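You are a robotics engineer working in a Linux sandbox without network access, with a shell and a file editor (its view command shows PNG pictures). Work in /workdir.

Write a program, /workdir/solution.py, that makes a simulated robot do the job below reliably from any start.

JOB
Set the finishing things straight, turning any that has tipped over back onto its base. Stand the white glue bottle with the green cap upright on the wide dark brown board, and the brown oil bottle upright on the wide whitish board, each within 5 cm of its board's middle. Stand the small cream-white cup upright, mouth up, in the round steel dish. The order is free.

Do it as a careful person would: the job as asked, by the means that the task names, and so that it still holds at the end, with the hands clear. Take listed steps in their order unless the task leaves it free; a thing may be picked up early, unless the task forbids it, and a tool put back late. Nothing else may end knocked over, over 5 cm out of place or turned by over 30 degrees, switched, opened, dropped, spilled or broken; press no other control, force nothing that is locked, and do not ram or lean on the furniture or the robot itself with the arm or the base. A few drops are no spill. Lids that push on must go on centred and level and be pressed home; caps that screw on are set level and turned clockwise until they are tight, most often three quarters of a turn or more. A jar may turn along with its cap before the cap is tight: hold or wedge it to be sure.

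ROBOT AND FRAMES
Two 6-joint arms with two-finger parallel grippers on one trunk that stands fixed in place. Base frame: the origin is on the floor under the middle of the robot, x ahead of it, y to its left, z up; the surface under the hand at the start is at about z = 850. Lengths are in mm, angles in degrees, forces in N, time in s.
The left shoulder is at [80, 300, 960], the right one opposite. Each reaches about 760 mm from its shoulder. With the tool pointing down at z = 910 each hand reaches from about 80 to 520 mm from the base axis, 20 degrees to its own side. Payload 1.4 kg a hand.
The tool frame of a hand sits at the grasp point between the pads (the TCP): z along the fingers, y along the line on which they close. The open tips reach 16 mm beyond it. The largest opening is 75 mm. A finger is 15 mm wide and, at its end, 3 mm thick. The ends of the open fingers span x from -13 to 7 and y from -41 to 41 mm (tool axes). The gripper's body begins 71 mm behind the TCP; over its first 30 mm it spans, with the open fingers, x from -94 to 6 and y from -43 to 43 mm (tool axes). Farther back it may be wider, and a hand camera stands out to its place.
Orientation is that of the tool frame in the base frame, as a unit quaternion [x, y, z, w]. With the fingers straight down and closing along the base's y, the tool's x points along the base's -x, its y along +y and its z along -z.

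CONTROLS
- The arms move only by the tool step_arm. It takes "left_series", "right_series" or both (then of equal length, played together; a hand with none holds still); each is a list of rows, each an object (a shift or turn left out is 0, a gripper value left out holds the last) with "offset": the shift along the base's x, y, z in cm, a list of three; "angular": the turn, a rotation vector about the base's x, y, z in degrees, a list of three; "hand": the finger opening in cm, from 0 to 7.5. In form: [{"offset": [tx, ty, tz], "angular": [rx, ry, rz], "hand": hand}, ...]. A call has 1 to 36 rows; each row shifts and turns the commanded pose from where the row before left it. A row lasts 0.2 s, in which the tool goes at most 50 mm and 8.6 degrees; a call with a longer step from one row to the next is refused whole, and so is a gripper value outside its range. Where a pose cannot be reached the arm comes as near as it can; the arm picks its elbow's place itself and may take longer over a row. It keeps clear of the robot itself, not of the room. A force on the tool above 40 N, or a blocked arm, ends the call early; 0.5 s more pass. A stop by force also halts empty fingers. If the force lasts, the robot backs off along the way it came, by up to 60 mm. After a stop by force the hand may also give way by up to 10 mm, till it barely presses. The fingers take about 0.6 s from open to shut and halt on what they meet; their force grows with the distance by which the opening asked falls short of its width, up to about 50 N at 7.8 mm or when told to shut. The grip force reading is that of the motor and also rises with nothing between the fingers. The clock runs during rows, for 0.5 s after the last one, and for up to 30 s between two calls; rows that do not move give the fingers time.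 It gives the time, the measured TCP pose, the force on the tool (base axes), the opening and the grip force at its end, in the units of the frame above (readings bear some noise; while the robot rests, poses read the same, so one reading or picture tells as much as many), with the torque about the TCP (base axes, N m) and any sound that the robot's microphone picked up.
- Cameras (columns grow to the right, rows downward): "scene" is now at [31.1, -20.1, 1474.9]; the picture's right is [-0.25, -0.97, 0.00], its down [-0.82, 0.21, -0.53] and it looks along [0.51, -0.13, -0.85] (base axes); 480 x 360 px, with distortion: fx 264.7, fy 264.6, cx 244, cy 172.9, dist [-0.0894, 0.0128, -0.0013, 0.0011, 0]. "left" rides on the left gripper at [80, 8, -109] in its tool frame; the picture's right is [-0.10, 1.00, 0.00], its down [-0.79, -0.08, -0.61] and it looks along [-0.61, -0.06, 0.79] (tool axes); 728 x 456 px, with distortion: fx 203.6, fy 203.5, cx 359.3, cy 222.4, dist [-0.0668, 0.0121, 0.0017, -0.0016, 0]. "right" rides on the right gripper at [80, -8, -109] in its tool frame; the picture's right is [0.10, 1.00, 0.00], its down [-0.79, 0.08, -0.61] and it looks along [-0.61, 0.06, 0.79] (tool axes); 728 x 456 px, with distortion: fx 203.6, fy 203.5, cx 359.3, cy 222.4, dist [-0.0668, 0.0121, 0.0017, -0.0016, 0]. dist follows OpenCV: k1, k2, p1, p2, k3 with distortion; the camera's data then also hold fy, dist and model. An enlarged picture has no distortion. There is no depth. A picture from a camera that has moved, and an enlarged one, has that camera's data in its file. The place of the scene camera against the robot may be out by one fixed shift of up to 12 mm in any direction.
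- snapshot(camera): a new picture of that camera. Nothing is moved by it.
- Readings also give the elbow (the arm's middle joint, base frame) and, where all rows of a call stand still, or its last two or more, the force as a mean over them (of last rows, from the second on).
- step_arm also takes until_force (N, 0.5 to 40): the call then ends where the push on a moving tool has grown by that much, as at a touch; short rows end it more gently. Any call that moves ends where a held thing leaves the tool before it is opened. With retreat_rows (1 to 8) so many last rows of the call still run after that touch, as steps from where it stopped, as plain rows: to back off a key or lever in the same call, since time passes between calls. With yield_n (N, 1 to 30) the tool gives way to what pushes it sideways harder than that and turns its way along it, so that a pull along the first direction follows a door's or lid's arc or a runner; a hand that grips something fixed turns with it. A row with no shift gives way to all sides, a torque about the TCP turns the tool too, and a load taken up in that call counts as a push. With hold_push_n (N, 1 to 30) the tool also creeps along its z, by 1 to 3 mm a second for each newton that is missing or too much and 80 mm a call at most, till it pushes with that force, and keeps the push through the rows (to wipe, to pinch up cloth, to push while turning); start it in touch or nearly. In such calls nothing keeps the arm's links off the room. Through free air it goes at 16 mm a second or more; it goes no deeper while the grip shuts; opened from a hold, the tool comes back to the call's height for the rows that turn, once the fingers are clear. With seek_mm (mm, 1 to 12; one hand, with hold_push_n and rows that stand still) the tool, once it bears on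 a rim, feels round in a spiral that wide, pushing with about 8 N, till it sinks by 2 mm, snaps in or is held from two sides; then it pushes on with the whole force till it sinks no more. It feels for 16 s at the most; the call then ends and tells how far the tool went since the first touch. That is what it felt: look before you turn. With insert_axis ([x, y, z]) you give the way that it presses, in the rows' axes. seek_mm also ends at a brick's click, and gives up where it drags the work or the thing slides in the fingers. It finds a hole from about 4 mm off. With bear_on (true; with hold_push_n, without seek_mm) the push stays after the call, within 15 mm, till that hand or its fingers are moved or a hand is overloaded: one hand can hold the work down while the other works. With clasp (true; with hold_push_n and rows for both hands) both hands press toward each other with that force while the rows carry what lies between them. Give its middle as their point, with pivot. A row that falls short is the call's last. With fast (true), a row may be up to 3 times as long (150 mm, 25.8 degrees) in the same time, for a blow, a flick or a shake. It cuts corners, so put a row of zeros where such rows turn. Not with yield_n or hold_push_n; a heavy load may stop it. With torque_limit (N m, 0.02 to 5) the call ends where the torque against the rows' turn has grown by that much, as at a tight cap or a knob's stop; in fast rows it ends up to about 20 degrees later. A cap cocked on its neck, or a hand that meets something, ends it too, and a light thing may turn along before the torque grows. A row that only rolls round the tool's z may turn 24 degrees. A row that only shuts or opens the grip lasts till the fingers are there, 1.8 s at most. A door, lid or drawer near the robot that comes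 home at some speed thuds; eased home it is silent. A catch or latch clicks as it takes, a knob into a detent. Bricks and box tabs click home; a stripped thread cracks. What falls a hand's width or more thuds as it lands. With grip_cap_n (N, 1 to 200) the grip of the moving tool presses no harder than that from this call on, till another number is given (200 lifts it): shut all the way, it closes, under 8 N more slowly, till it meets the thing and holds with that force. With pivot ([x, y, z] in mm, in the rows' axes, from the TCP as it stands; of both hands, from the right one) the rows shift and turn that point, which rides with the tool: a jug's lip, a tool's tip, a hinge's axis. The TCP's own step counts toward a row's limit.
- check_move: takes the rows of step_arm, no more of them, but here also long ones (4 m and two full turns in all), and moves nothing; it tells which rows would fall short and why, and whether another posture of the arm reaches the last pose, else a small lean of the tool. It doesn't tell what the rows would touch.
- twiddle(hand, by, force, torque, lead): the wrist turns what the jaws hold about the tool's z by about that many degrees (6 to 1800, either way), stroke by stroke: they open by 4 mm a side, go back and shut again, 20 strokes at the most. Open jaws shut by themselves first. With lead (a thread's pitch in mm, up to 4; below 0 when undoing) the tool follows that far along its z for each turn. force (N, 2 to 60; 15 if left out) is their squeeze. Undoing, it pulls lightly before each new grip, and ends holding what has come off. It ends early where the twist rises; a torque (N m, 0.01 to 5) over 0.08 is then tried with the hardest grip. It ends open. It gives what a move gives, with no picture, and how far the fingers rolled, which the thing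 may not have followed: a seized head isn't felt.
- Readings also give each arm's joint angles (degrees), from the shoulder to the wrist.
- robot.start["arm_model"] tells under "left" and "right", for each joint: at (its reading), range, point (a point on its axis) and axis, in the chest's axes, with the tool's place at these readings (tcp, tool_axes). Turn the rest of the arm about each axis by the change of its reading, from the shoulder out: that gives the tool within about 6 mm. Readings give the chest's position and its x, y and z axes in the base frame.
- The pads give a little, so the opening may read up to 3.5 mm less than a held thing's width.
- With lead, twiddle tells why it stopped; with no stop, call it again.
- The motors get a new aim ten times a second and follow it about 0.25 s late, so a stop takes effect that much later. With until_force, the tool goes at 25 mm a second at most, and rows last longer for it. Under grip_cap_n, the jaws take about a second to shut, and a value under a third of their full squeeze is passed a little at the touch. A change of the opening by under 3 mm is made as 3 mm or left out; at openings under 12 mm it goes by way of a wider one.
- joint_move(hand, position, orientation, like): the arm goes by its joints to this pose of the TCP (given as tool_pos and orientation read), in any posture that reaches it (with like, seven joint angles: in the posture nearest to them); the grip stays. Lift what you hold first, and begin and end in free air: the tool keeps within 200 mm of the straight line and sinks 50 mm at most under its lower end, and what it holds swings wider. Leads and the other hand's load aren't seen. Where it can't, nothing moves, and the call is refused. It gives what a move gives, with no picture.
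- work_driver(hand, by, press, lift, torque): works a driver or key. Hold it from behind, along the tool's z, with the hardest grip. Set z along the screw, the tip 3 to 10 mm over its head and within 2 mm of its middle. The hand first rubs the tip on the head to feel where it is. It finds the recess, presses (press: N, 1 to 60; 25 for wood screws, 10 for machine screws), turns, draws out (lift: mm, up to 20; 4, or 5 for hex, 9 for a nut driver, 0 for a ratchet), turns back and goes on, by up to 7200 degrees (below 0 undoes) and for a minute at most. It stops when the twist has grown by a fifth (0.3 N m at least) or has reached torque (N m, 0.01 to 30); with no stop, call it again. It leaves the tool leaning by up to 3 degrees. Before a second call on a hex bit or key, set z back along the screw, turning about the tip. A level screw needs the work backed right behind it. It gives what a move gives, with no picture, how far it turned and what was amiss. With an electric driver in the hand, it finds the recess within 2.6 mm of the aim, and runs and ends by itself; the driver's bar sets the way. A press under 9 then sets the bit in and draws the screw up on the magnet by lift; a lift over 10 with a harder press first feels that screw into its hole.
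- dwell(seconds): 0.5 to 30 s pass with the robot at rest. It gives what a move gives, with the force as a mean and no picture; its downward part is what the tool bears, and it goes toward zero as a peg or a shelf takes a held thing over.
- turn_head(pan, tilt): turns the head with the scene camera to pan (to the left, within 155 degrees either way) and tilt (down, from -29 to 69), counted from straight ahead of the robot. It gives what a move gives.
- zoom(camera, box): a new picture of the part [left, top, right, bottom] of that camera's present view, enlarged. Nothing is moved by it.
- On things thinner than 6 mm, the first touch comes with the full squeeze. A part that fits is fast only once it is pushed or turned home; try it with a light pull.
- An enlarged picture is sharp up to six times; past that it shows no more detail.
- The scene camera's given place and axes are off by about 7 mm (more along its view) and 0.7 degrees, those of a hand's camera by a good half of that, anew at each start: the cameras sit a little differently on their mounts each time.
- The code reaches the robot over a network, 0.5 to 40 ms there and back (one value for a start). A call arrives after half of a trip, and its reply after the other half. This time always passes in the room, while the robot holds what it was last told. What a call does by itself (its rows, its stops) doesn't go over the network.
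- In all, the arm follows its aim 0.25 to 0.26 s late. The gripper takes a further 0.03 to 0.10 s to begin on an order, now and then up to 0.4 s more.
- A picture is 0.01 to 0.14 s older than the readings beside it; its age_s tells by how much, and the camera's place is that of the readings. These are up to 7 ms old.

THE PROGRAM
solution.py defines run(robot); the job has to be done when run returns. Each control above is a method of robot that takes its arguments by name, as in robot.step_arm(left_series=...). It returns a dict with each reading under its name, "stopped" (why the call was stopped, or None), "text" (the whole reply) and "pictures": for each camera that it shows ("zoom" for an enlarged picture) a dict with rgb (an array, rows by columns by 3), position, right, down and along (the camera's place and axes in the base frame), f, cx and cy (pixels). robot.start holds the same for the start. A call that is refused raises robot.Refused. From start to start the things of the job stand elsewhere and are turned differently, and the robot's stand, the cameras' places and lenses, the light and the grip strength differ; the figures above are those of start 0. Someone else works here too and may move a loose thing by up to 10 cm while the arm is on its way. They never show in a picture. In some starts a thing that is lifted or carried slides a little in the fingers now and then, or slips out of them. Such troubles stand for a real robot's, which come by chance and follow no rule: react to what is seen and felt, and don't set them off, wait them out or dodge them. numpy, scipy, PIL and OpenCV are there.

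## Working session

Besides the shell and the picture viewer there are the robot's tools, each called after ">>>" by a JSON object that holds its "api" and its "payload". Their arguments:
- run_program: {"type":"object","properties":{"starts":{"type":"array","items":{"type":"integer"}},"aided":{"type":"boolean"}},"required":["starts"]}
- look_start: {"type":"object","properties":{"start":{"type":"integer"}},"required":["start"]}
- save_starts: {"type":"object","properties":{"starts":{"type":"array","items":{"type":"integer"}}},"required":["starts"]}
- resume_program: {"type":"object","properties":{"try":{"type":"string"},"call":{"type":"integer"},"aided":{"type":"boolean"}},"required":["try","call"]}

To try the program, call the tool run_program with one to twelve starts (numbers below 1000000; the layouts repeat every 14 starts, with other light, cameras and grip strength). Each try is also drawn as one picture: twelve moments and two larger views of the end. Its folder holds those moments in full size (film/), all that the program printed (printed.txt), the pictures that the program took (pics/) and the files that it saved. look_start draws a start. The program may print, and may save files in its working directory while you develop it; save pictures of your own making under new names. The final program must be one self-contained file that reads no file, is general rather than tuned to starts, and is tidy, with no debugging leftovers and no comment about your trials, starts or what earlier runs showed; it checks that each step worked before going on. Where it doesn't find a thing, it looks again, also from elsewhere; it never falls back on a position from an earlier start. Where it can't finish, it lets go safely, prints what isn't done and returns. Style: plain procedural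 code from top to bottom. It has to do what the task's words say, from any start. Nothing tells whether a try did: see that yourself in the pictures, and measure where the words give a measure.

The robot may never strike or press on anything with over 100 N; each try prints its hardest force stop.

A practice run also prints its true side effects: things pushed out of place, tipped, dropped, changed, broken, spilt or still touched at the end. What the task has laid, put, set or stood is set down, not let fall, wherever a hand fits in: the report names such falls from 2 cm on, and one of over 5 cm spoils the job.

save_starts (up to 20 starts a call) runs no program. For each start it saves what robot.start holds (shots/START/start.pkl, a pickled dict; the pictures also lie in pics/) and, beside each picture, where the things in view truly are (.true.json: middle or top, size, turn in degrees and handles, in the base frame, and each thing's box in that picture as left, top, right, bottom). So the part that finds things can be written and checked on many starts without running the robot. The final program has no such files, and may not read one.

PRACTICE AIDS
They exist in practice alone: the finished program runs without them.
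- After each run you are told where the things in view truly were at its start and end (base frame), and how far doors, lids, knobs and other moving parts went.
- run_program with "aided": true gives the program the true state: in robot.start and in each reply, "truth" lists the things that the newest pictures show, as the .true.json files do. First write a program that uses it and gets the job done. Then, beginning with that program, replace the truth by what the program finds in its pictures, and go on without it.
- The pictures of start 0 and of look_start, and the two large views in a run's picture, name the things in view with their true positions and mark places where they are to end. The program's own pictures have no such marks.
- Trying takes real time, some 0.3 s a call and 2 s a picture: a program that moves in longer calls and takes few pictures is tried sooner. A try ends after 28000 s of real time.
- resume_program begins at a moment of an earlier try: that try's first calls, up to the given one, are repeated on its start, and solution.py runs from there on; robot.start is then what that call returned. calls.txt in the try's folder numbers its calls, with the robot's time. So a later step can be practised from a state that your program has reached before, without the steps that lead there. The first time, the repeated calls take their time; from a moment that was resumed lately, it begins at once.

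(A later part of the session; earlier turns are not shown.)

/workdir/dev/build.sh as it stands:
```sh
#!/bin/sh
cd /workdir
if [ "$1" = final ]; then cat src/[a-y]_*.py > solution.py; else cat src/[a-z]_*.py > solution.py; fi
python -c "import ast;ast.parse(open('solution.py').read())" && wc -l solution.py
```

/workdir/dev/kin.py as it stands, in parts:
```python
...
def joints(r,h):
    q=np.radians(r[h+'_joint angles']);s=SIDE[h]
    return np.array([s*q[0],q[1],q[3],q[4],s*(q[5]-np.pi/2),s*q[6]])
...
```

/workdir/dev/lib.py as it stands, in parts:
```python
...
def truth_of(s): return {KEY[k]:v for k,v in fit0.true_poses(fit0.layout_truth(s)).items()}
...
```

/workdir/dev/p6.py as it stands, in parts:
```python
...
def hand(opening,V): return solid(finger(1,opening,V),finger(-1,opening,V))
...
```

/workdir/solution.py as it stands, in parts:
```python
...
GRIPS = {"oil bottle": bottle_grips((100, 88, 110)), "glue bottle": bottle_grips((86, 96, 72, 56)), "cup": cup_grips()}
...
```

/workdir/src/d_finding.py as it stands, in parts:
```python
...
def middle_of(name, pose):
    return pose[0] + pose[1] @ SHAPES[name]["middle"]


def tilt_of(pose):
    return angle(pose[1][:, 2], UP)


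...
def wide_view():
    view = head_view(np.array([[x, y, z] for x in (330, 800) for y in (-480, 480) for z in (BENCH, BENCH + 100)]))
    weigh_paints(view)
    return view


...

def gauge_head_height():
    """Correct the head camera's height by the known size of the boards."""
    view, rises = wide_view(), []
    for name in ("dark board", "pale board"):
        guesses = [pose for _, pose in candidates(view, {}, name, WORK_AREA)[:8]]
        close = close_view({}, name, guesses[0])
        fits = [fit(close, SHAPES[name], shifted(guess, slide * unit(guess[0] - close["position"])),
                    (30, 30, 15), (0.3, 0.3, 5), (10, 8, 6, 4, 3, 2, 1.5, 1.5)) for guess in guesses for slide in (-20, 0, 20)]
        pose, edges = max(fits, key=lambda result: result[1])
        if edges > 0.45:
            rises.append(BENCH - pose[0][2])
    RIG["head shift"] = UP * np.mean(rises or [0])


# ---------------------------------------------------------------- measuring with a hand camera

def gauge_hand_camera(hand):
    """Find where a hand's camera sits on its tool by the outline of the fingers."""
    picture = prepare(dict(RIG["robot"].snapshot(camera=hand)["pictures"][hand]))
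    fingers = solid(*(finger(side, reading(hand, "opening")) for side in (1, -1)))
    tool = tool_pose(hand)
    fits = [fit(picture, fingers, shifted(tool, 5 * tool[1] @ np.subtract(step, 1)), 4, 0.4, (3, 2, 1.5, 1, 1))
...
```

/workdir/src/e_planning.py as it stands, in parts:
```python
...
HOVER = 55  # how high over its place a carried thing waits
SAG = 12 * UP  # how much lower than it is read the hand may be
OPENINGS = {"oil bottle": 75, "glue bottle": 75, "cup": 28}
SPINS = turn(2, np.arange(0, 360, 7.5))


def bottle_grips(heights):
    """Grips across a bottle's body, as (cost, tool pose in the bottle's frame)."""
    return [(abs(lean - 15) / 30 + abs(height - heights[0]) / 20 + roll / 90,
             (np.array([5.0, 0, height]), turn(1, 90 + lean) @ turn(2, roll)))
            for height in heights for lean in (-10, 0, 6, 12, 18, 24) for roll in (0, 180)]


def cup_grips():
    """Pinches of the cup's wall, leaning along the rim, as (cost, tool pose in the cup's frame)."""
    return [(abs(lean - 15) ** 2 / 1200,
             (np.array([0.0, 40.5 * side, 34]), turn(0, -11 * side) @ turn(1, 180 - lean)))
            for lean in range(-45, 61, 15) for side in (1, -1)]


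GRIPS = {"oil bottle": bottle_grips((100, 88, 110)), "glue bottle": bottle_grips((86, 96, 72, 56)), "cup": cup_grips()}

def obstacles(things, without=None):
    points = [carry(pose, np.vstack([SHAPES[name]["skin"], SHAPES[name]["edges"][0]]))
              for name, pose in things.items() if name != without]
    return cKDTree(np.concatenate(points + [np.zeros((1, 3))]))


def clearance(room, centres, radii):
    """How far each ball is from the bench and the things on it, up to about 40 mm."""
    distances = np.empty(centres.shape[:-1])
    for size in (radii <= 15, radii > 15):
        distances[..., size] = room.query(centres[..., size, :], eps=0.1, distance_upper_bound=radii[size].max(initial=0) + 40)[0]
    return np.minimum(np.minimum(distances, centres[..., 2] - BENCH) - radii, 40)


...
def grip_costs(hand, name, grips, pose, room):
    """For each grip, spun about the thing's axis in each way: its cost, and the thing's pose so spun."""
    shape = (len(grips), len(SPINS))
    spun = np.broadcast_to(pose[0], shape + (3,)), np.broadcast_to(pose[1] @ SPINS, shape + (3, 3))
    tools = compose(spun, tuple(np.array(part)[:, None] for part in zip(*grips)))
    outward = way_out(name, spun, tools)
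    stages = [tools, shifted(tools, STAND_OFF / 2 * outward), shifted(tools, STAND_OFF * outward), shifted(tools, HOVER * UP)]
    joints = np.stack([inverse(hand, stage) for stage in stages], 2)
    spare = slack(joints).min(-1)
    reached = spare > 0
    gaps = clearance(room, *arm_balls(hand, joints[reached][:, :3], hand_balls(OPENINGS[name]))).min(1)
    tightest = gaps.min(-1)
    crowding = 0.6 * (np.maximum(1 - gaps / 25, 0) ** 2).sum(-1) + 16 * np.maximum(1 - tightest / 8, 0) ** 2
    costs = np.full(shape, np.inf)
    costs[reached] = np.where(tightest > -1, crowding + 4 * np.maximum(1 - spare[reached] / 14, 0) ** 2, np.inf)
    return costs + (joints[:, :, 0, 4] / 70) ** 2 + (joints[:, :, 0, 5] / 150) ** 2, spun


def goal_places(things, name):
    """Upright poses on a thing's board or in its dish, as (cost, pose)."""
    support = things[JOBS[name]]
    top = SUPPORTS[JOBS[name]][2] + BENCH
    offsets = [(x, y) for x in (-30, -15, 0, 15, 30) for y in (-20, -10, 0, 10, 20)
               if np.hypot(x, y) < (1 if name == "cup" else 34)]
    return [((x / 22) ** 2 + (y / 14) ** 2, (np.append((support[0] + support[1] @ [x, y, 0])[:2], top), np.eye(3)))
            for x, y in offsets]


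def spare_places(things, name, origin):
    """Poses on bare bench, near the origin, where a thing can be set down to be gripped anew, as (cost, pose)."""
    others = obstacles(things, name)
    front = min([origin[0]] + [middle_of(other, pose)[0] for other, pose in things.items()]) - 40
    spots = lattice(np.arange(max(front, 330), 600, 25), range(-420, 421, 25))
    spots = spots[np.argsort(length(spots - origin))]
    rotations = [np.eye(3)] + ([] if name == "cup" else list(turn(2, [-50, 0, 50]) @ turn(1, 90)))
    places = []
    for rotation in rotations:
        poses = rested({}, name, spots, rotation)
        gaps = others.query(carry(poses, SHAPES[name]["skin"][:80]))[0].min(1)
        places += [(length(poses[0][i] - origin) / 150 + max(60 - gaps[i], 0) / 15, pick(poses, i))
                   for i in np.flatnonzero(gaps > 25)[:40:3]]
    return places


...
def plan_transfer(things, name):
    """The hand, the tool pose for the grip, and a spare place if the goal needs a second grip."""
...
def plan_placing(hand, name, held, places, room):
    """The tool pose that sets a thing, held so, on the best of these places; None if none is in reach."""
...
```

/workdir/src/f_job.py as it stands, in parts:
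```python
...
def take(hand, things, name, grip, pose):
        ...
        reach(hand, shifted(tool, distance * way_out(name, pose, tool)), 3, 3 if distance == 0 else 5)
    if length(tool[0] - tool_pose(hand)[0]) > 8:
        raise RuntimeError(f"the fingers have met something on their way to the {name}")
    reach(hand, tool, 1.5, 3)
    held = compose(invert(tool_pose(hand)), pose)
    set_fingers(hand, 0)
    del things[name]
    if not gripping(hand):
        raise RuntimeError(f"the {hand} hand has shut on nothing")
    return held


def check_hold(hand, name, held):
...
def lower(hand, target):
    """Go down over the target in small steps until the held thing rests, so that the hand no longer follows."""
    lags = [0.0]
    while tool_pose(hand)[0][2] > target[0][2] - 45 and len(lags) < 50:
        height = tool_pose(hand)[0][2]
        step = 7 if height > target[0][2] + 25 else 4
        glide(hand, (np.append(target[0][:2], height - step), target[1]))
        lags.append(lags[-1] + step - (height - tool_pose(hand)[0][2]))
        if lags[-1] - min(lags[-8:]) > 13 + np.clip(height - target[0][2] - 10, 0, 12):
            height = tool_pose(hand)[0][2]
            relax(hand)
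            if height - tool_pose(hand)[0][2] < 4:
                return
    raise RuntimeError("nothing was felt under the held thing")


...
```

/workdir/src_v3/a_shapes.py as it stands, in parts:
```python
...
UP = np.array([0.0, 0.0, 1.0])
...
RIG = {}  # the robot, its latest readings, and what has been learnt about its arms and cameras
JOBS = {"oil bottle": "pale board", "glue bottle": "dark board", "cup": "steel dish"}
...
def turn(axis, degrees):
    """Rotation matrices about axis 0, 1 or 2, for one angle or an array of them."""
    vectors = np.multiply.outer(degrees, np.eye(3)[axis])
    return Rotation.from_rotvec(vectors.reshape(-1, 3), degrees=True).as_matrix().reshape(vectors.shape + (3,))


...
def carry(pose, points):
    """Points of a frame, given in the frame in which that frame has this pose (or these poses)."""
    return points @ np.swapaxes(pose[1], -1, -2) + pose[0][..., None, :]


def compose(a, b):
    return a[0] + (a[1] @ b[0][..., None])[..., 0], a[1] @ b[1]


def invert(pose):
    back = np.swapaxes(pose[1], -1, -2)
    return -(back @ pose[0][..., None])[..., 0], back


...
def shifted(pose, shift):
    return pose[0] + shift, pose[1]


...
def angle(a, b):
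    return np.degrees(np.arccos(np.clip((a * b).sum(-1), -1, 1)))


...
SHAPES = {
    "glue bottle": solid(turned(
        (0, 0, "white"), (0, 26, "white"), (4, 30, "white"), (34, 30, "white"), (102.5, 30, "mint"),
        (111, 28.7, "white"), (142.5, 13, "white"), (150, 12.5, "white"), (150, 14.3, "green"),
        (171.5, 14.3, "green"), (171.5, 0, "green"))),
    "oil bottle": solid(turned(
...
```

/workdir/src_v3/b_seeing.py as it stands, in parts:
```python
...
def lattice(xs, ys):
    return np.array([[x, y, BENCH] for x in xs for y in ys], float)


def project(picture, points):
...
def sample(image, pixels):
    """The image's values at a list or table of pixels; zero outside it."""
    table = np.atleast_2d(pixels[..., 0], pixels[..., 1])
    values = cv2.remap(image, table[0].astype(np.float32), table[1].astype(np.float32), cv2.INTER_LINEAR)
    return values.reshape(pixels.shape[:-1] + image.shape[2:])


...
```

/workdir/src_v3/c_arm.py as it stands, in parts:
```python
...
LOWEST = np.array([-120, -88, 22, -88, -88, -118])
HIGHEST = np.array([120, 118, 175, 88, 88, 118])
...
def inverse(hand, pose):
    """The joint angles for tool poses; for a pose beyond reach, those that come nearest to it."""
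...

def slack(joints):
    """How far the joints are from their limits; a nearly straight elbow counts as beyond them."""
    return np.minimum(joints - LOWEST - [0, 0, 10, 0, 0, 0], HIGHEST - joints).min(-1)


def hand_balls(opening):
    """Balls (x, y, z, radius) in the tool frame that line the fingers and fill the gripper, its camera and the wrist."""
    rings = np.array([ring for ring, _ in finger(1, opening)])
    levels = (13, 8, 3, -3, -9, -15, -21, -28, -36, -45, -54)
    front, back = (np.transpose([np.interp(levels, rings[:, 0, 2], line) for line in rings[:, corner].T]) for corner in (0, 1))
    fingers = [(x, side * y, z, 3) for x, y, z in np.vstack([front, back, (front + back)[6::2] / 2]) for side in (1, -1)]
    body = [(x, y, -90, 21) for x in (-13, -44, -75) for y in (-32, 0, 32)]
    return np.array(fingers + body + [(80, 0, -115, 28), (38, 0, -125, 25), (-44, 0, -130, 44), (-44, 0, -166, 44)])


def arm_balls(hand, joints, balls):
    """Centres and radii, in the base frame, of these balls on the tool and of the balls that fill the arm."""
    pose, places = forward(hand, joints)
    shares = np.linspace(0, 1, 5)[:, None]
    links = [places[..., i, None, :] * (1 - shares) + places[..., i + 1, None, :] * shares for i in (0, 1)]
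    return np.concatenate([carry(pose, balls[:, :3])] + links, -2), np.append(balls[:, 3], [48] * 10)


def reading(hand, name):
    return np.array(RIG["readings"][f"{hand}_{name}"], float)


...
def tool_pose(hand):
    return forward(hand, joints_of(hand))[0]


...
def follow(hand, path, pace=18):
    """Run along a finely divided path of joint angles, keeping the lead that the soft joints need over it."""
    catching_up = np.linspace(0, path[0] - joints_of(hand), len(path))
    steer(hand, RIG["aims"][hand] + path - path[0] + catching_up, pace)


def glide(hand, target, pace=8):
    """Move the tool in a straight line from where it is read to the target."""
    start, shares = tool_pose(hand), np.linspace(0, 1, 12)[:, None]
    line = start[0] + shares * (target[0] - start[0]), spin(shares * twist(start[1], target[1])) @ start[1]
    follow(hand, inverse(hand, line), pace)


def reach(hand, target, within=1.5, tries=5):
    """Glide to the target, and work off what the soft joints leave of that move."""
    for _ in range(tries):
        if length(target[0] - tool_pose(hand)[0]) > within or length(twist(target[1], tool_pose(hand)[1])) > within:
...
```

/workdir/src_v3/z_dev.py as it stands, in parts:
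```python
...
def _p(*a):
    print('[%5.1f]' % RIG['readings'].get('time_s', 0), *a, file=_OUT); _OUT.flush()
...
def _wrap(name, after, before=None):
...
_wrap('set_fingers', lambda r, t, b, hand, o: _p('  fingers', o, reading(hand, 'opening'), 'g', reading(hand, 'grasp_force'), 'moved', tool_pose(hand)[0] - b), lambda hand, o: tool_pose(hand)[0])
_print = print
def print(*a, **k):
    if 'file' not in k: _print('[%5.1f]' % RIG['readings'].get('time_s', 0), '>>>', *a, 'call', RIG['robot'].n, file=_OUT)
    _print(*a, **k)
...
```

```bash
cd /workdir; python - <<'EOF'
def sub(path, old, new):
    s=open(path).read()
    assert s.count(old)==1,(path,old,s.count(old))
    open(path,'w').write(s.replace(old,new))
c='src/c_arm.py'
sub(c,'''def slack(joints):
    """How far the joints are from their limits; a nearly straight elbow counts as beyond them."""
    return np.minimum(joints - LOWEST - [0, 0, 10, 0, 0, 0], HIGHEST - joints).min(-1)
''','''def slack(joints):
    """How far the joints are from their limits."""
    return np.minimum(joints - LOWEST, HIGHEST - joints).min(-1)
''')
sub(c,'''    """Balls (x, y, z, radius) in the tool frame that line the fingers and fill the gripper, its camera and the wrist."""''',
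'''    """Balls (x, y, z, radius) in the tool frame on the fingers, before their pads, and in the gripper and wrist."""''')
sub(c,'''    body = [(x, y, -90, 21)''','''    pads = [(-3, side * (opening / 2 - 4), z, 5) for z in (9, 1, -7) for side in (1, -1)]
    body = [(x, y, -90, 21)''')
sub(c,'np.array(fingers + body + [','np.array(fingers + pads + body + [')
sub(c,'''    """Move the tool in a straight line from where it is read to the target."""''','''    """Move the tool in a straight line from where it is read to the target.

    A loaded arm that sticks for a moment is reported as blocked; that only cuts this move short.
    """''')
sub(c,'''    follow(hand, inverse(hand, line), pace)
''','''    try:
        follow(hand, inverse(hand, line), pace)
    except RuntimeError as trouble:
        if "blocked" not in str(trouble):
            raise
''')
d='src/d_finding.py'
sub(d,'''    RIG["head shift"] = UP * np.mean(rises or [0])
''','''    RIG["head shift"] = UP * np.mean(rises or [0])


def find_front_edge():
    """How far ahead the bench top begins: nearer than that, the picture turns darker."""
    view, xs = wide_view(), np.arange(500, 150, -4)
    tones = sample(view["tones"], project(view, lattice(xs, range(-400, 401, 20))))
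    brightness = np.median(tones[:, 0].reshape(len(xs), -1), 1)
    return xs[np.argmax(brightness < brightness[:10].mean() - 0.15)]
''')
e='src/e_planning.py'
sub(e,'''OPENINGS = {"oil bottle": 75, "glue bottle": 75, "cup": 28}
''','''OPENINGS = {"oil bottle": 75, "glue bottle": 75, "cup": 28}
WIDTHS = {"oil bottle": 64, "glue bottle": 60, "cup": 10}  # the most that the fingers span when shut on each
''')
sub(e,'''GRIPS = {"oil bottle": bottle_grips((100, 88, 110)), "glue bottle": bottle_grips((86, 96, 72, 56)), "cup": cup_grips()}''',
'''GRIPS = {"oil bottle": bottle_grips((100, 88, 110, 64, 40)), "glue bottle": bottle_grips((86, 96, 72, 56, 40, 24)),
         "cup": cup_grips()}''')
sub(e,'''    spare = slack(joints).min(-1)
    reached = spare > 0
''','''    reached = slack(joints[:, :, :3]).min(-1) > 1
    strain = np.maximum(1 - np.minimum(slack(joints), joints[..., 2] - 32).min(-1) / 14, 0) ** 2
''')
sub(e,'''np.where(tightest > -1, crowding + 4 * np.maximum(1 - spare[reached] / 14, 0) ** 2, np.inf)''','''np.where(tightest > 0.5, crowding + 4 * strain[reached], np.inf)''')
sub(e,'''if np.hypot(x, y) < (1 if name == "cup" else 34)]''','''if name != "cup" or x == y == 0]''')
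sub(e,'''    offsets = [(x, y) for x in (-30, -15, 0, 15, 30) for y in (-20, -10, 0, 10, 20)
               if name != "cup" or x == y == 0]
''','''    offsets = [(0, 0)] if name == "cup" else [(x, y) for x in (-28, -14, 0, 14, 28) for y in (-20, -10, 0, 10, 20)]
''')
sub(e,'''    front = min([origin[0]] + [middle_of(other, pose)[0] for other, pose in things.items()]) - 40
    spots = lattice(np.arange(max(front, 330), 600, 25), range(-420, 421, 25))
''','''    spots = lattice(RIG["front edge"] + np.arange(65, 250, 25), range(-420, 421, 25))
''')
sub(e,'''        gaps = others.query(carry(poses, SHAPES[name]["skin"][:80]))[0].min(1)
''','''        points = carry(poses, SHAPES[name]["skin"][:80])
        gaps = np.minimum(others.query(points)[0], points[..., 0] - RIG["front edge"] + 10).min(1)
''')
f='src/f_job.py'
sub(f,'''        raise RuntimeError(f"the {hand} hand has shut on nothing")
''','''        raise RuntimeError(f"the {hand} hand has shut on nothing")
    if reading(hand, "opening") > WIDTHS[name] + 0.5:
        raise RuntimeError(f"the {hand} hand has caught more than the {name}")
''')
sub(f,'''    gauge_head_height()
    things = {}
''','''    gauge_head_height()
    RIG["front edge"] = find_front_edge()
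    things = {}
''')
z='src/z_dev.py'
sub(z,"_print = print\n","""def _a_clear(r, t, b, hand):
    if RIG['robot'].start['time_s'] > 1: RIG['homes'][hand] = np.array([0, 26.5, 93, 60, 0, 0.])
_wrap('clear_view', _a_clear)
_wrap('find_front_edge', lambda r, t, b: _p('front edge', r))
_print = print
""")
EOF
grep -h "fingers 0 " runs/0{08,09,10}*/dev.txt | awk '{for(i=1;i<=NF;i++) if($i=="fingers") print $(i+2)}' | sort -n | uniq -c | awk '{printf "%s×%s ", $2,$1}'; echo; cat dev/p8.py; grep -n "slack" src/*.py
```

```text
4.8×2 4.9×1 5.1×1 5.2×2 5.3×1 5.4×2 5.5×4 5.6×1 5.7×1 5.8×4 5.9×2 6.0×2 6.2×1 6.4×1 6.5×1 6.6×1 6.7×3 7.0×1 7.2×1 7.4×1 7.7×1 8.0×1 8.3×1 57.2×1 57.3×1 57.4×6 57.5×13 57.6×8 57.7×1 57.8×2 58.0×1 58.1×5 58.2×2 58.3×2 58.4×1 58.5×3 58.7×1 58.8×2 60.2×1 61.1×2 61.2×8 61.3×3 61.4×9 61.6×5 61.8×1 61.9×1 62.1×1 62.5×1 64.6×1 
from lib import *
import lib
def gap(hand,name,tool,room): return room.query(carry(tool,hand_balls(OPENINGS[name])[:50,:3]))[0].min()
for s in [0,1,2,3,4,5,6,7,8,9,10,12][int(sys.argv[1])::2]:
    things=truth_of(s)
    for n in things:
        if n not in JOBS: things[n]=(np.append(things[n][0][:2],850.),things[n][1])
    for name in JOBS:
      for leg in range(3):
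        t=time.time()
        try: hand,grip,pose,spare=plan_transfer(things,name)
        except RuntimeError as e: print(s,name,e);break
        room=obstacles(things,name);tool=compose(pose,grip);held=invert(grip)
        lib.tool_pose=lambda h:shifted(tool,HOVER*UP)
        t2=plan_placing(hand,name,held,[spare] if spare else goal_places(things,name),room);pl=compose(t2,held)
        c1=grip_costs(hand,name,[grip],pose,room)[0].min();c2=grip_costs(hand,name,[grip],pl,room)[0].min()
        print(s,name[:4],hand[0],grip[0],'lean %.0f'%(angle(grip[1][:,2],UP)-90),'roll' if grip[1][1,1]<0 else '','q',inverse(hand,tool).round(0),'->',inverse(hand,t2).round(0),'SPARE %s t%.0f'%(pl[0][:2].round(),tilt_of(pl)) if spare else (pl[0]-things[JOBS[name]][0])[:2].round(0),'c %.1f %.1f'%(c1,c2),'gap %.0f %.0f'%(gap(hand,name,tool,room),gap(hand,name,t2,room)),'%.0fs'%(time.time()-t))
        things[name]=pl
        if not spare: break
src/c_arm.py:44:def slack(joints):
src/e_planning.py:65:    reached = slack(joints[:, :, :3]).min(-1) > 1
src/e_planning.py:66:    strain = np.maximum(1 - np.minimum(slack(joints), joints[..., 2] - 32).min(-1) / 14, 0) ** 2
src/e_planning.py:155:        return strides / 20 + crowding + 50 * (np.maximum(3 - slack(joints), 0) ** 2).sum(-1)
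src/f_job.py:116:    merit = gaps - 0.2 * length(shifts[:, :2]) + 5 * np.minimum(slack(joints).min(-1) - 2, 0)
```

```bash
cd /workdir; export OMP_NUM_THREADS=1 OPENBLAS_NUM_THREADS=1; python - <<'EOF'
def sub(path, old, new):
    s=open(path).read()
    assert s.count(old)==1,(path,old,s.count(old))
    open(path,'w').write(s.replace(old,new))
e='src/e_planning.py'
sub(e,'''    strain = np.maximum(1 - np.minimum(slack(joints), joints[..., 2] - 32).min(-1) / 14, 0) ** 2
''','''    strain = 1.5 * (np.maximum(1 - np.minimum(slack(joints), joints[..., 2] - 32) / 14, 0) ** 2).sum(-1)
''')
sub(e,'crowding + 4 * strain[reached]','crowding + strain[reached]')
sub('dev/p8.py','    for name in JOBS:\n',"    RIG['front edge']=things['oil bottle'][0][0]-214\n    for name in JOBS:\n")
EOF
cat > dev/p9.py <<'EOF'
from lib import *
import lib
rng=np.random.default_rng(int(sys.argv[1]))
for trial in range(int(sys.argv[2])):
    s=rng.choice([0,1,2,3,4,5,6,7,8,9,10,12]);things=truth_of(s);name='glue bottle'
    for n in things:
        if n not in JOBS: things[n]=(np.append(things[n][0][:2],850.),things[n][1])
    RIG['front edge']=things['oil bottle'][0][0]-214
    things['oil bottle']=(things['pale board'][0]+20*UP,np.eye(3))
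    room=obstacles(things,name);skin=SHAPES[name]['skin']
    while True:
        R=turn(2,rng.normal()*20)@things[name][1];m=middle_of(name,things[name])+[rng.uniform(-40,20),rng.uniform(-50,50),0]
        pose=(m-R@SHAPES[name]['middle'],R)
        if room.query(carry(pose,skin))[0].min()>4: break
    d=np.cross(UP,R[:,2]);d*=np.sign(d[0])
    for k in range(130):
        pose=shifted(pose,d)
        if room.query(carry(pose,skin))[0].min()<1.5: break
    things[name]=pose;out='%2d at %s rolled %d:'%(s,middle_of(name,pose)[:2].round(),k)
    for leg in range(3):
        t=time.time()
        try: hand,grip,pose,spare=plan_transfer(things,name)
        except RuntimeError as e: out+=' FAIL';break
        room=obstacles(things,name);tool=compose(pose,grip);held=invert(grip)
        lib.tool_pose=lambda h:shifted(tool,HOVER*UP)
        t2=plan_placing(hand,name,held,[spare] if spare else goal_places(things,name),room);pl=compose(t2,held)
        g=clearance(room,*arm_balls(hand,inverse(hand,tool),hand_balls(75))).min()
        out+=' | %s h%.0f lean %.0f%s gap %.0f %s %.0fs'%(hand[0],grip[0][2],angle(grip[1][:,2],UP)-90,' roll' if grip[1][1,1]<0 else '',g,'SPARE t%.0f'%tilt_of(pl) if spare else 'goal',time.time()-t)
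        things[name]=pl
        if not spare: break
    print(out,flush=True)
EOF
(python dev/p9.py 0 14 > /tmp/a.txt & python dev/p9.py 1 14 > /tmp/b.txt; wait); cat /tmp/a.txt /tmp/b.txt
```

```text
10 at [ 460. -358.] rolled 56: FAIL
 7 at [ 497. -278.] rolled 13: FAIL
 5 at [ 388. -211.] rolled 76: | r h86 lean 12 gap 7 goal 18s
 5 at [ 403. -226.] rolled 59: | r h24 lean 6 gap 7 SPARE t90 21s | r h96 lean -0 gap 9 goal 19s
 5 at [ 375. -212.] rolled 31: | r h96 lean 24 gap 8 goal 19s
12 at [ 454. -353.] rolled 31: | r h24 lean -10 roll gap 3 SPARE t90 31s | r h86 lean 6 gap 9 goal 18s
 6 at [ 587. -304.] rolled 67: | r h24 lean -0 roll gap 2 SPARE t90 8s | r h96 lean -0 gap 4 goal 3s
 8 at [ 514. -270.] rolled 6: FAIL
 8 at [ 508. -260.] rolled 23: | r h24 lean -0 gap 7 SPARE t90 20s | r h96 lean -0 gap 9 goal 13s
 6 at [ 589. -330.] rolled 34: FAIL
 8 at [ 493. -277.] rolled 36: | r h96 lean 12 gap 6 goal 13s
 7 at [ 497. -293.] rolled 32: | r h24 lean -10 roll gap 7 SPARE t90 19s | r h86 lean 6 gap 9 goal 10s
 6 at [ 563. -324.] rolled 62: | r h86 lean 6 gap 6 goal 3s
 4 at [ 473. -282.] rolled 31: | r h24 lean -0 gap 7 SPARE t90 28s | r h96 lean -0 gap 9 goal 17s
 5 at [ 405. -156.] rolled 90: | r h96 lean -0 gap 6 goal 18s
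 6 at [ 594. -342.] rolled 60: FAIL
10 at [ 459. -348.] rolled 31: FAIL
 9 at [ 567. -336.] rolled 53: FAIL
 0 at [ 375. -242.] rolled 42: | r h86 lean 18 gap 7 goal 8s
 9 at [ 572. -298.] rolled 63: | r h40 lean 24 gap 1 goal 13s
 5 at [ 403. -232.] rolled 48: | r h40 lean 24 gap 4 goal 19s
 9 at [ 561. -356.] rolled 32: FAIL
 5 at [ 387. -266.] rolled 54: | r h96 lean 24 gap 8 goal 20s
 7 at [ 500. -261.] rolled 19: FAIL
12 at [ 477. -301.] rolled 75: | r h40 lean 24 gap 3 goal 30s
 9 at [ 562. -331.] rolled 11: FAIL
 5 at [ 397. -169.] rolled 42: | r h86 lean 12 gap 7 goal 18s
 2 at [ 508. -310.] rolled 22: | r h96 lean -0 gap 6 goal 2s
```

```bash
cd /workdir; dev/build.sh; cat >> solution.py <<'EOF'
GRIPS["glue bottle"] = [(c, (np.array([3.0, 0, 160]), g[1])) for c, g in bottle_grips((160,))]
JOBS.pop("cup")
EOF
```

```text
1278 solution.py
```

>>> {"api": "resume_program", "payload": {"try": "010_start61", "call": 143, "aided": true}}

```text
start 61: the program ran to its end; ended at 386 s after 79 calls; force stops 0; side effects: none; picture: runs/011_start61/film.png
truly, at the start (base frame, mm): glue bottle middle [346.0, -210.0, 880.0], turned -9.0 degrees; walnut board middle [650.0, 10.0, 861.0], turned -82.0 degrees; oil bottle middle [514.0, 155.0, 944.0], turned -90.0 degrees; ash board middle [555.0, 364.0, 860.0], turned 4.0 degrees; oil dish middle [423.0, 27.0, 891.0], turned -85.0 degrees; spare dish top [517.0, -256.0, 864.0], turned 9.0 degrees; lid middle [333.0, -288.0, 880.0], turned -9.0 degrees; steel parts dish middle [517.0, -256.0, 871.0], turned 9.0 degrees; rubber stamp middle [465.0, 170.0, 889.0], turned -96.0 degrees; tape measure middle [450.0, -110.0, 883.0], turned -90.0 degrees; lid middle [514.0, 155.0, 1033.0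], turned -90.0 degrees; duct tape middle [517.0, 40.0, 874.0], turned -90.0 degrees; wood shaving middle [600.0, -520.0, 853.0], turned 8.0 degrees; right bench drawer middle [529.0, -515.0, 695.0], slid to 0.0 (shut 0.0, open 360.0); wood shaving middle [650.0, -490.0, 854.0], turned -146.0 degrees; middle bench drawer middle [529.0, 75.0, 695.0], slid to 0.0 (shut 0.0, open 360.0)
truly, at the end (base frame, mm): glue bottle middle [645.0, 0.0, 956.0], turned 87.0 degrees; walnut board middle [650.0, 10.0, 861.0], turned -82.0 degrees; oil bottle middle [563.0, 366.0, 964.0], turned -66.0 degrees; ash board middle [555.0, 364.0, 860.0], turned 4.0 degrees; oil dish middle [423.0, 27.0, 891.0], turned -85.0 degrees; spare dish top [517.0, -256.0, 864.0], turned 9.0 degrees; oak rail middle [450.0, 620.0, 865.0], turned -90.0 degrees; ash offcut middle [365.0, 740.0, 862.0], turned -60.0 degrees; vice jaw middle [310.0, -800.0, 920.0], slid to 0.0 (shut 0.0, open 80.0); vice screw bar middle [235.0, -800.0, 896.0], turned to 0.0 degrees (shut 0.0, open 200.0); lid middle [563.0, 366.0, 1053.0], turned -66.0 degrees; walnut offcut middle [430.0, 770.0, 862.0], turned -90.0 degrees; oak stick middle [570.0, -630.0, 862.0], turned 0.0 degrees; wood shaving middle [590.0, -450.0, 852.0], turned -128.0 degrees; wood shaving middle [600.0, -520.0, 853.0], turned 8.0 degrees; steel parts dish middle [517.0, -256.0, 871.0], turned 9.0 degrees
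truly, parts that move: right bench drawer slides from 0 (shut) to 360 (open) mm: 0 at the start, 0 to 0 on the way, 0 at the end; middle bench drawer slides from 0 (shut) to 360 (open) mm: 0 at the start, 0 to 0 on the way, 0 at the end; right dowel slides from 0 (shut) to 14 (open) mm: 0 at the start, 0 to 0 on the way, 0 at the end; left dowel slides from 0 (shut) to 14 (open) mm: 0 at the start, 0 to 0 on the way, 0 at the end; vice screw bar turns from 0 (shut) to 200 (open) degrees: 0 at the start, 0 to 0 on the way, 0 at the end; vice jaw slides from 0 (shut) to 80 (open) mm: 0 at the start, 0 to 0 on the way, 0 at the end
Both bottles and the cup stand upright on their places.
```

```bash
cd /workdir; awk '/PLAN/,0' runs/011_start61/dev.txt | grep -v "leg err\|path to" | cut -c1-190 | head -48
```

```text
[306.5] PLAN glue bottle right [  3.   0. 160.] lean 18 q [-17.  30.  96.  61. -19.  81.]   2.0s call 32
[309.6]   fingers 75 74.9 g 0.0 moved [-0.1 -0.1  0.4]
[314.4]   search oil bottle 1.08 next 0.46 [565.8 369.5 965.7] tilt 0 0.5s
[314.4]   measure #10 oil bottle sc 1.18 (0.69+0.40) [563.5 368.1 965.8] tilt 0 err [0.5 2.1 1.8] ttilt 0
[314.4] look #11 missing [] 0.7s
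[314.4]   sight #12 glue bottle sc 0.60 d [ 0.7 -6.4 -2.3] rot [-0.2  0.9  0.5] world [ 414.  -237.8  882.4] tilt 91.3 err [-4.  -0.8  2.4] ttilt 90 open 74.9 g 0
[320.5]   reach 3 calls -> [1.3 0.1 2.2] [ 0.  -0.5 -0.1] F [ 2.4 -1.1 -0.3] lag [-0.1 -0.9  0.2 -0.2 -0.1 -0. ]
[320.5]   sight #13 glue bottle sc 0.56 d [-0.8 -0.4 -1.3] rot [ 0.1  1.1 -0.2] world [ 413.5 -238.9  883.3] tilt 92.4 err [-4.5 -1.9  3.3] ttilt 90 open 74.9 g 0
[324.2]   reach 2 calls -> [ 0.9  0.4 -2.2] [0.2 0.1 0. ] F [-3.3  1.6  0.2] lag [ 0.2  0.4  0.3 -0.3 -0.3  0.3]
[324.2]   sight #14 glue bottle sc 0.60 d [-0.  -0.3  2.3] rot [-0.2 -0.9  0.5] world [ 413.3 -238.1  881.2] tilt 91.4 err [-4.7 -1.1  1.2] ttilt 90 open 74.9 g 0
[326.2]   reach 1 calls -> [1.5 1.1 1.7] [ 0.7 -0.2 -0.1] F [-0.9 -1.1  1.4] lag [ 0.3  0.2  0.6 -0.5  0.5  0.3]
[329.6]   reach 3 calls -> [-1.1 -0.1 -1.4] [ 0.1  0.4 -0.1] F [-2.1  0.9 -0.6] lag [ 0.4 -0.3  0.1 -0.3  0.6  0.4]
[332.4]   fingers 0 27.5 g 53.4 moved [0.2 0.2 0.1]
[334.8]       ~~ truth glue bottle [416.0, -240.0, 881.0] -> [417.0, -240.0, 885.0] tilt 89 call 52
[336.0]   reach 3 calls -> [-0.8 -2.1 -1.1] [-1.   0.4  0. ] F [ 0.7  0.  -3.8] lag [ 0.2 -1.5 -0.2  0.3 -2.   0.2]
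[336.0]       ~~ truth glue bottle [417.0, -240.0, 885.0] -> [403.0, -251.0, 930.0] tilt 89 call 53
[338.3]   reach 1 calls -> [-0.   0.6 -3.6] [-0.7  0.3  0.1] F [-0.4  1.  -3.6] lag [-0.1 -1.6 -0.5  0.8 -2.8 -0.1]
[338.3]   sight #15 glue bottle sc 0.55 d [-1.3 -0.  -0.8] rot [-0.2 -1.2  0.6] world [ 398.2 -253.8  932.1] tilt 89.5 err [-4.8 -2.8  2.1] ttilt 89 open 27.5 g 53
[338.3]   placing (array([645.2,  -3.4, 872. ]), array([25., 46., 56., 10., -5.,  3.])) 0.1s
[338.3]       ~~ truth glue bottle [403.0, -251.0, 930.0] -> [434.0, -182.0, 1015.0] tilt 79 call 55
[345.4]       ~~ truth glue bottle [434.0, -182.0, 1015.0] -> [532.0, -79.0, 1025.0] tilt 50 call 56
[349.0]       ~~ truth glue bottle [532.0, -79.0, 1025.0] -> [637.0, -1.0, 997.0] tilt 3 call 57
[353.3]       ~~ truth glue bottle [637.0, -1.0, 997.0] -> [647.0, 0.0, 1003.0] tilt 1 call 58
[354.6]   reach 1 calls -> [ 1.3  1.9 -2.5] [0.2 0.3 0.1] F [-5.8 -3.6 -4.6] lag [ 0.1 -1.  -0.2 -4.1  0.1 -0.5]
[354.6]   sight #16 glue bottle sc 0.66 d [ 0.4 -0.2 -0.2] rot [ 0.2  0.5 -0.5] world [ 645.9   -1.6 1010. ] tilt 0.6 err [-1.1 -1.6  7. ] ttilt 1 open 27.5 g 52
[354.6] look #17 missing [] 0.2s
[354.6]   placing (array([645.2,  -3.4, 872. ]), array([25., 45., 57.,  9., -5.,  4.])) 0.1s
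[354.6]       ~~ truth glue bottle [647.0, 0.0, 1003.0] -> [646.0, 0.0, 978.0] tilt 2 call 61
[358.2]       ~~ truth glue bottle [647.0, 0.0, 979.0] -> [645.0, -1.0, 972.0] tilt 0 call 63
[359.4]       ~~ truth glue bottle [645.0, -1.0, 972.0] -> [646.0, 0.0, 977.0] tilt 0 call 64
[361.6]       ~~ truth glue bottle [646.0, 1.0, 977.0] -> [647.0, 0.0, 969.0] tilt 1 call 66
[362.8]       ~~ truth glue bottle [647.0, 0.0, 969.0] -> [646.0, 0.0, 961.0] tilt 1 call 67
[363.9]       ~~ truth glue bottle [646.0, 0.0, 961.0] -> [646.0, 0.0, 956.0] tilt 1 call 68
[367.2]   lowered to [0.1 0.5 4.3] [-0.2  0.3 -0.1] 23.9/-0 -0.3/1 7.0/-0 -4.7/-7 0.5/-3 7.6/-2 7.7/0 4.8/-0 relax [-0.6 -0.2 -1.3]
[369.4]   fingers 75 74.6 g 0.1 moved [-0.3  0.1 -0.4]
[369.4]   sight #18 glue bottle sc 0.60 d [-0.2 -0.   0.3] rot [-0.2 -1.   0.5] world [644.6  -3.  961.8] tilt 0.7 err [-0.4 -3.   5.8] ttilt 0 open 74.6 g 0
[369.4]   reach 0 calls -> [-0.  0.  0.] [0. 0. 0.] F [-3.  -1.6 -1.8] lag [-0.   0.  -0.2 -0.2 -0.   0.1]
[385.7]   search glue bottle 1.43 next 0.80 [649.    1.3 957.7] tilt 0 0.6s
[385.7]   measure #19 glue bottle sc 1.40 (0.74+0.63) [647.4   0.4 957.8] tilt 0 err [2.4 0.4 1.8] ttilt 0
[385.7] look #20 missing [] 0.8s
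[385.7] >>> Both bottles and the cup stand upright on their places. call 79
[385.7] END cpu 30 calls 79
```

```bash
cd /workdir; export OMP_NUM_THREADS=1 OPENBLAS_NUM_THREADS=1; python - <<'EOF'
def sub(path, old, new):
    s=open(path).read()
    assert s.count(old)==1,(path,old,s.count(old))
    open(path,'w').write(s.replace(old,new))
e='src/e_planning.py'
sub(e,'''    """Grips across a bottle's body, as (cost, tool pose in the bottle's frame)."""
    return [(abs(lean - 15) / 30 + abs(height - heights[0]) / 20 + roll / 90,
             (np.array([5.0, 0, height]), turn(1, 90 + lean) @ turn(2, roll)))
            for height in heights for lean in (-10, 0, 6, 12, 18, 24) for roll in (0, 180)]''','''    """Grips across a bottle at these heights, each with its cost, as (cost, tool pose in the bottle's frame)."""
    return [(cost + abs(lean - 15) / 30 + roll / 90, (np.array([5.0, 0, height]), turn(1, 90 + lean) @ turn(2, roll)))
            for height, cost in heights.items() for lean in (-10, 0, 6, 12, 18, 24) for roll in (0, 180)]''')
sub(e,'''GRIPS = {"oil bottle": bottle_grips((100, 88, 110, 64, 40)), "glue bottle": bottle_grips((86, 96, 72, 56, 40, 24)),
         "cup": cup_grips()}''','''GRIPS = {  # a bottle is taken by its cap only where its body is hemmed in
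    "oil bottle": bottle_grips({100: 0, 88: 0.6, 110: 0.5, 60: 2, 181: 9}),
    "glue bottle": bottle_grips({86: 0, 96: 0.5, 72: 0.7, 56: 1.5, 32: 2.7, 160: 7}),
    "cup": cup_grips()}''')
f='src/f_job.py'
sub(f,'''        lags.append(lags[-1] + step - (height - tool_pose(hand)[0][2]))
        if lags[-1] - min(lags[-8:]) > 13 + np.clip(height - target[0][2] - 10, 0, 12):''','''        sunk = height - tool_pose(hand)[0][2]
        lags.append(lags[-1] + step - sunk)
        if sunk < 2 and lags[-1] - min(lags[-8:]) > 13 + np.clip(height - target[0][2] - 10, 0, 12):''')
EOF
(python dev/p9.py 0 14 > /tmp/a.txt & python dev/p9.py 1 14 > /tmp/b.txt; wait); cat /tmp/a.txt /tmp/b.txt | cut -c1-120
```

```text
10 at [ 460. -358.] rolled 56: | r h160 lean -0 gap 5 goal 13s
 7 at [ 497. -278.] rolled 13: | r h160 lean -0 gap 5 goal 17s
 5 at [ 388. -211.] rolled 76: | r h86 lean 12 gap 7 goal 18s
 5 at [ 403. -226.] rolled 59: | r h160 lean 12 gap 7 goal 18s
 5 at [ 375. -212.] rolled 31: | r h96 lean 24 gap 8 goal 19s
12 at [ 454. -353.] rolled 31: | r h160 lean 18 gap 5 goal 32s
 6 at [ 587. -304.] rolled 67: FAIL
 8 at [ 514. -270.] rolled 6: | r h160 lean -0 gap 5 goal 21s
 8 at [ 508. -260.] rolled 23: | r h32 lean -0 gap 7 SPARE t90 21s | r h96 lean -0 gap 9 goal 14s
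 6 at [ 589. -330.] rolled 34: FAIL
 8 at [ 493. -277.] rolled 36: | r h96 lean 12 gap 6 goal 14s
 7 at [ 497. -293.] rolled 32: | r h160 lean -0 gap 2 goal 20s
 6 at [ 563. -324.] rolled 62: | r h86 lean 6 gap 6 goal 4s
 4 at [ 473. -282.] rolled 31: | r h32 lean -0 gap 7 SPARE t90 32s | r h96 lean -0 gap 9 goal 19s
 5 at [ 405. -156.] rolled 90: | r h96 lean -0 gap 6 goal 18s
 6 at [ 594. -342.] rolled 60: FAIL
10 at [ 459. -348.] rolled 31: | r h160 lean -0 gap 5 goal 12s
 9 at [ 567. -336.] rolled 53: FAIL
 0 at [ 375. -242.] rolled 42: | r h86 lean 18 gap 7 goal 7s
 9 at [ 572. -298.] rolled 63: | r h32 lean -0 gap 2 SPARE t90 13s | r h96 lean -0 gap 9 goal 5s
 5 at [ 403. -232.] rolled 48: | r h56 lean 18 gap 2 goal 23s
 9 at [ 561. -356.] rolled 32: | r h160 lean 24 gap 1 SPARE t0 13s | r h96 lean 18 gap 27 goal 6s
 5 at [ 387. -266.] rolled 54: | r h96 lean 24 gap 8 goal 21s
 7 at [ 500. -261.] rolled 19: | r h160 lean -0 gap 5 goal 20s
12 at [ 477. -301.] rolled 75: | r h72 lean 24 roll gap 5 SPARE t0 34s | r h86 lean 24 gap 32 goal 19s
 9 at [ 562. -331.] rolled 11: | r h160 lean -0 gap 5 goal 14s
 5 at [ 397. -169.] rolled 42: | r h86 lean 12 gap 7 goal 21s
 2 at [ 508. -310.] rolled 22: | r h96 lean -0 gap 6 goal 2s
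```

```bash
cd /workdir; export OMP_NUM_THREADS=1 OPENBLAS_NUM_THREADS=1; (python dev/p8.py 0 > /tmp/a.txt & python dev/p8.py 1 > /tmp/b.txt; wait); cat /tmp/a.txt /tmp/b.txt | sort -n -s | grep -v " oil " | sed 's/\[ */[/g; s/  */ /g; s/\. / /g' | cut -c1-150
```

```text
0 glue r [5 0 86.] lean 18 q [-14 4 131 41 -18 94.] -> [18 52 62 -6 3 1.] [0 0.] c 2.8 0.1 gap 61 76 8s
0 cup r [0 -40.5 34 ] lean 71 q [38 9 127 -12 10 -9.] -> [-18 32 83 48 -5 21.] [0 0.] c 0.0 2.0 gap 31 13 0s
1 glue r [5 0 86.] lean 6 q [2 16 113 48 -5 102.] -> [24 66 47 -16 -21 -2.] [-24 -25.] c 2.8 3.9 gap 43 59 9s
1 cup r [0 -40.5 34 ] lean 71 q [39 23 109 -7 11 -8.] -> [-4 43 64 55 -5 21.] [-0 0.] c 0.0 2.0 gap 31 14 0s
2 glue r [5 0 96.] lean -0 q [-1 36 82 60 -1 91.] -> [21 70 43 -23 -9 0.] [-16 -5.] c 3.7 1.4 gap 22 85 2s
2 cup r [0 -40.5 34 ] lean 58 q [37 22 118 -25 1 -23.] -> [0 45 63 40 6 32.] [0 0.] c 0.0 2.1 gap 25 14 0s
3 glue r [5 0 86.] lean 12 q [-5 37 83 58 -13 88.] -> [23 59 55 -12 -14 -3.] [0 -0.] c 4.0 0.3 gap 20 63 14s
3 cup r [0 -40.5 34 ] lean 58 q [37 22 118 -25 1 -23.] -> [-2 45 64 40 5 29.] [0 0.] c 0.0 2.1 gap 25 14 0s
4 glue r [5 0 86.] lean 12 q [-5 27 99 52 -13 87.] -> [23 48 75 -20 -22 -5.] [0 -0.] c 4.2 0.1 gap 14 63 20s
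4 cup r [0 -40.5 34 ] lean 71 q [44 16 116 -5 13 -12.] -> [-10 43 65 54 -3 29.] [0 0.] c 0.0 2.0 gap 28 13 0s
5 glue r [5 0 86.] lean 12 q [3 5 128 43 -11 102.] -> [23 48 75 -20 -22 -5.] [0 -0.] c 2.7 0.1 gap 52 63 20s
5 cup r [0 -40.5 34 ] lean 71 q [44 16 116 -5 13 -12.] -> [-3 34 79 50 -7 14.] [0 0.] c 0.0 2.0 gap 28 14 0s
6 glue r [5 0 96.] lean -0 q [-7 50 57 70 -1 85.] -> [17 67 48 -25 -13 0.] [2 -14.] c 5.5 0.6 gap 29 64 4s
6 cup r [0 -40.5 34 ] lean 44 q [23 27 116 -32 -26 -39.] -> [-3 50 62 23 6 22.] [0 0.] c 0.3 2.3 gap 25 13 0s
7 glue r [5 0 32.] lean -10 q [11 39 75 66 10 103.] -> [-10 26 96 51 6 40.] SPARE [410 -329.] t90 c 4.4 2.1 gap 14 55 20s
7 glue r [5 0 96.] lean -0 q [-17 46 64 70 0 33.] -> [24 60 62 -32 -6 0.] [0 0.] c 3.6 0.3 gap 50 65 11s
7 cup r [0 -40.5 34 ] lean 71 q [39 23 109 -7 11 -8.] -> [-3 44 63 56 7 58.] [0 0.] c 0.0 2.2 gap 31 14 0s
8 glue r [5 0 96.] lean 12 q [-6 37 82 59 -13 86.] -> [23 58 54 -10 -14 -3.] [0 -0.] c 7.4 0.3 gap 8 73 14s
8 cup r [0 -40.5 34 ] lean 58 q [37 22 118 -25 1 -23.] -> [-2 45 65 39 -3 17.] [0 0.] c 0.0 2.0 gap 25 14 0s
9 glue r [5 0 86.] lean 6 q [-8 51 58 70 -7 84.] -> [13 63 52 -18 -32 -4.] [-10 0.] c 7.9 0.5 gap 9 57 6s
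9 cup r [0 -40.5 34 ] lean 44 q [23 27 116 -32 -26 -39.] -> [-8 45 70 19 3 18.] [0 0.] c 0.3 2.3 gap 25 13 0s
10 glue r [5 0 160.] lean 6 q [-21 31 91 58 -7 71.] -> [17 48 64 -16 2 0.] [0 0.] c 5.9 0.0 gap 13 152 15s
10 cup r [0 -40.5 34 ] lean 71 q [38 9 127 -12 10 -9.] -> [-13 42 67 53 -3 27.] [0 0.] c 0.0 2.0 gap 31 14 0s
12 glue r [5 0 72.] lean 12 q [-11 28 97 55 -13 81.] -> [20 46 82 -26 -17 -4.] [0 -0.] c 4.3 0.2 gap 9 52 20s
12 cup r [0 -40.5 34 ] lean 71 q [38 9 127 -12 10 -9.] -> [-18 39 72 51 -3 29.] [0 0.] c 0.0 2.0 gap 31 13 0s
```

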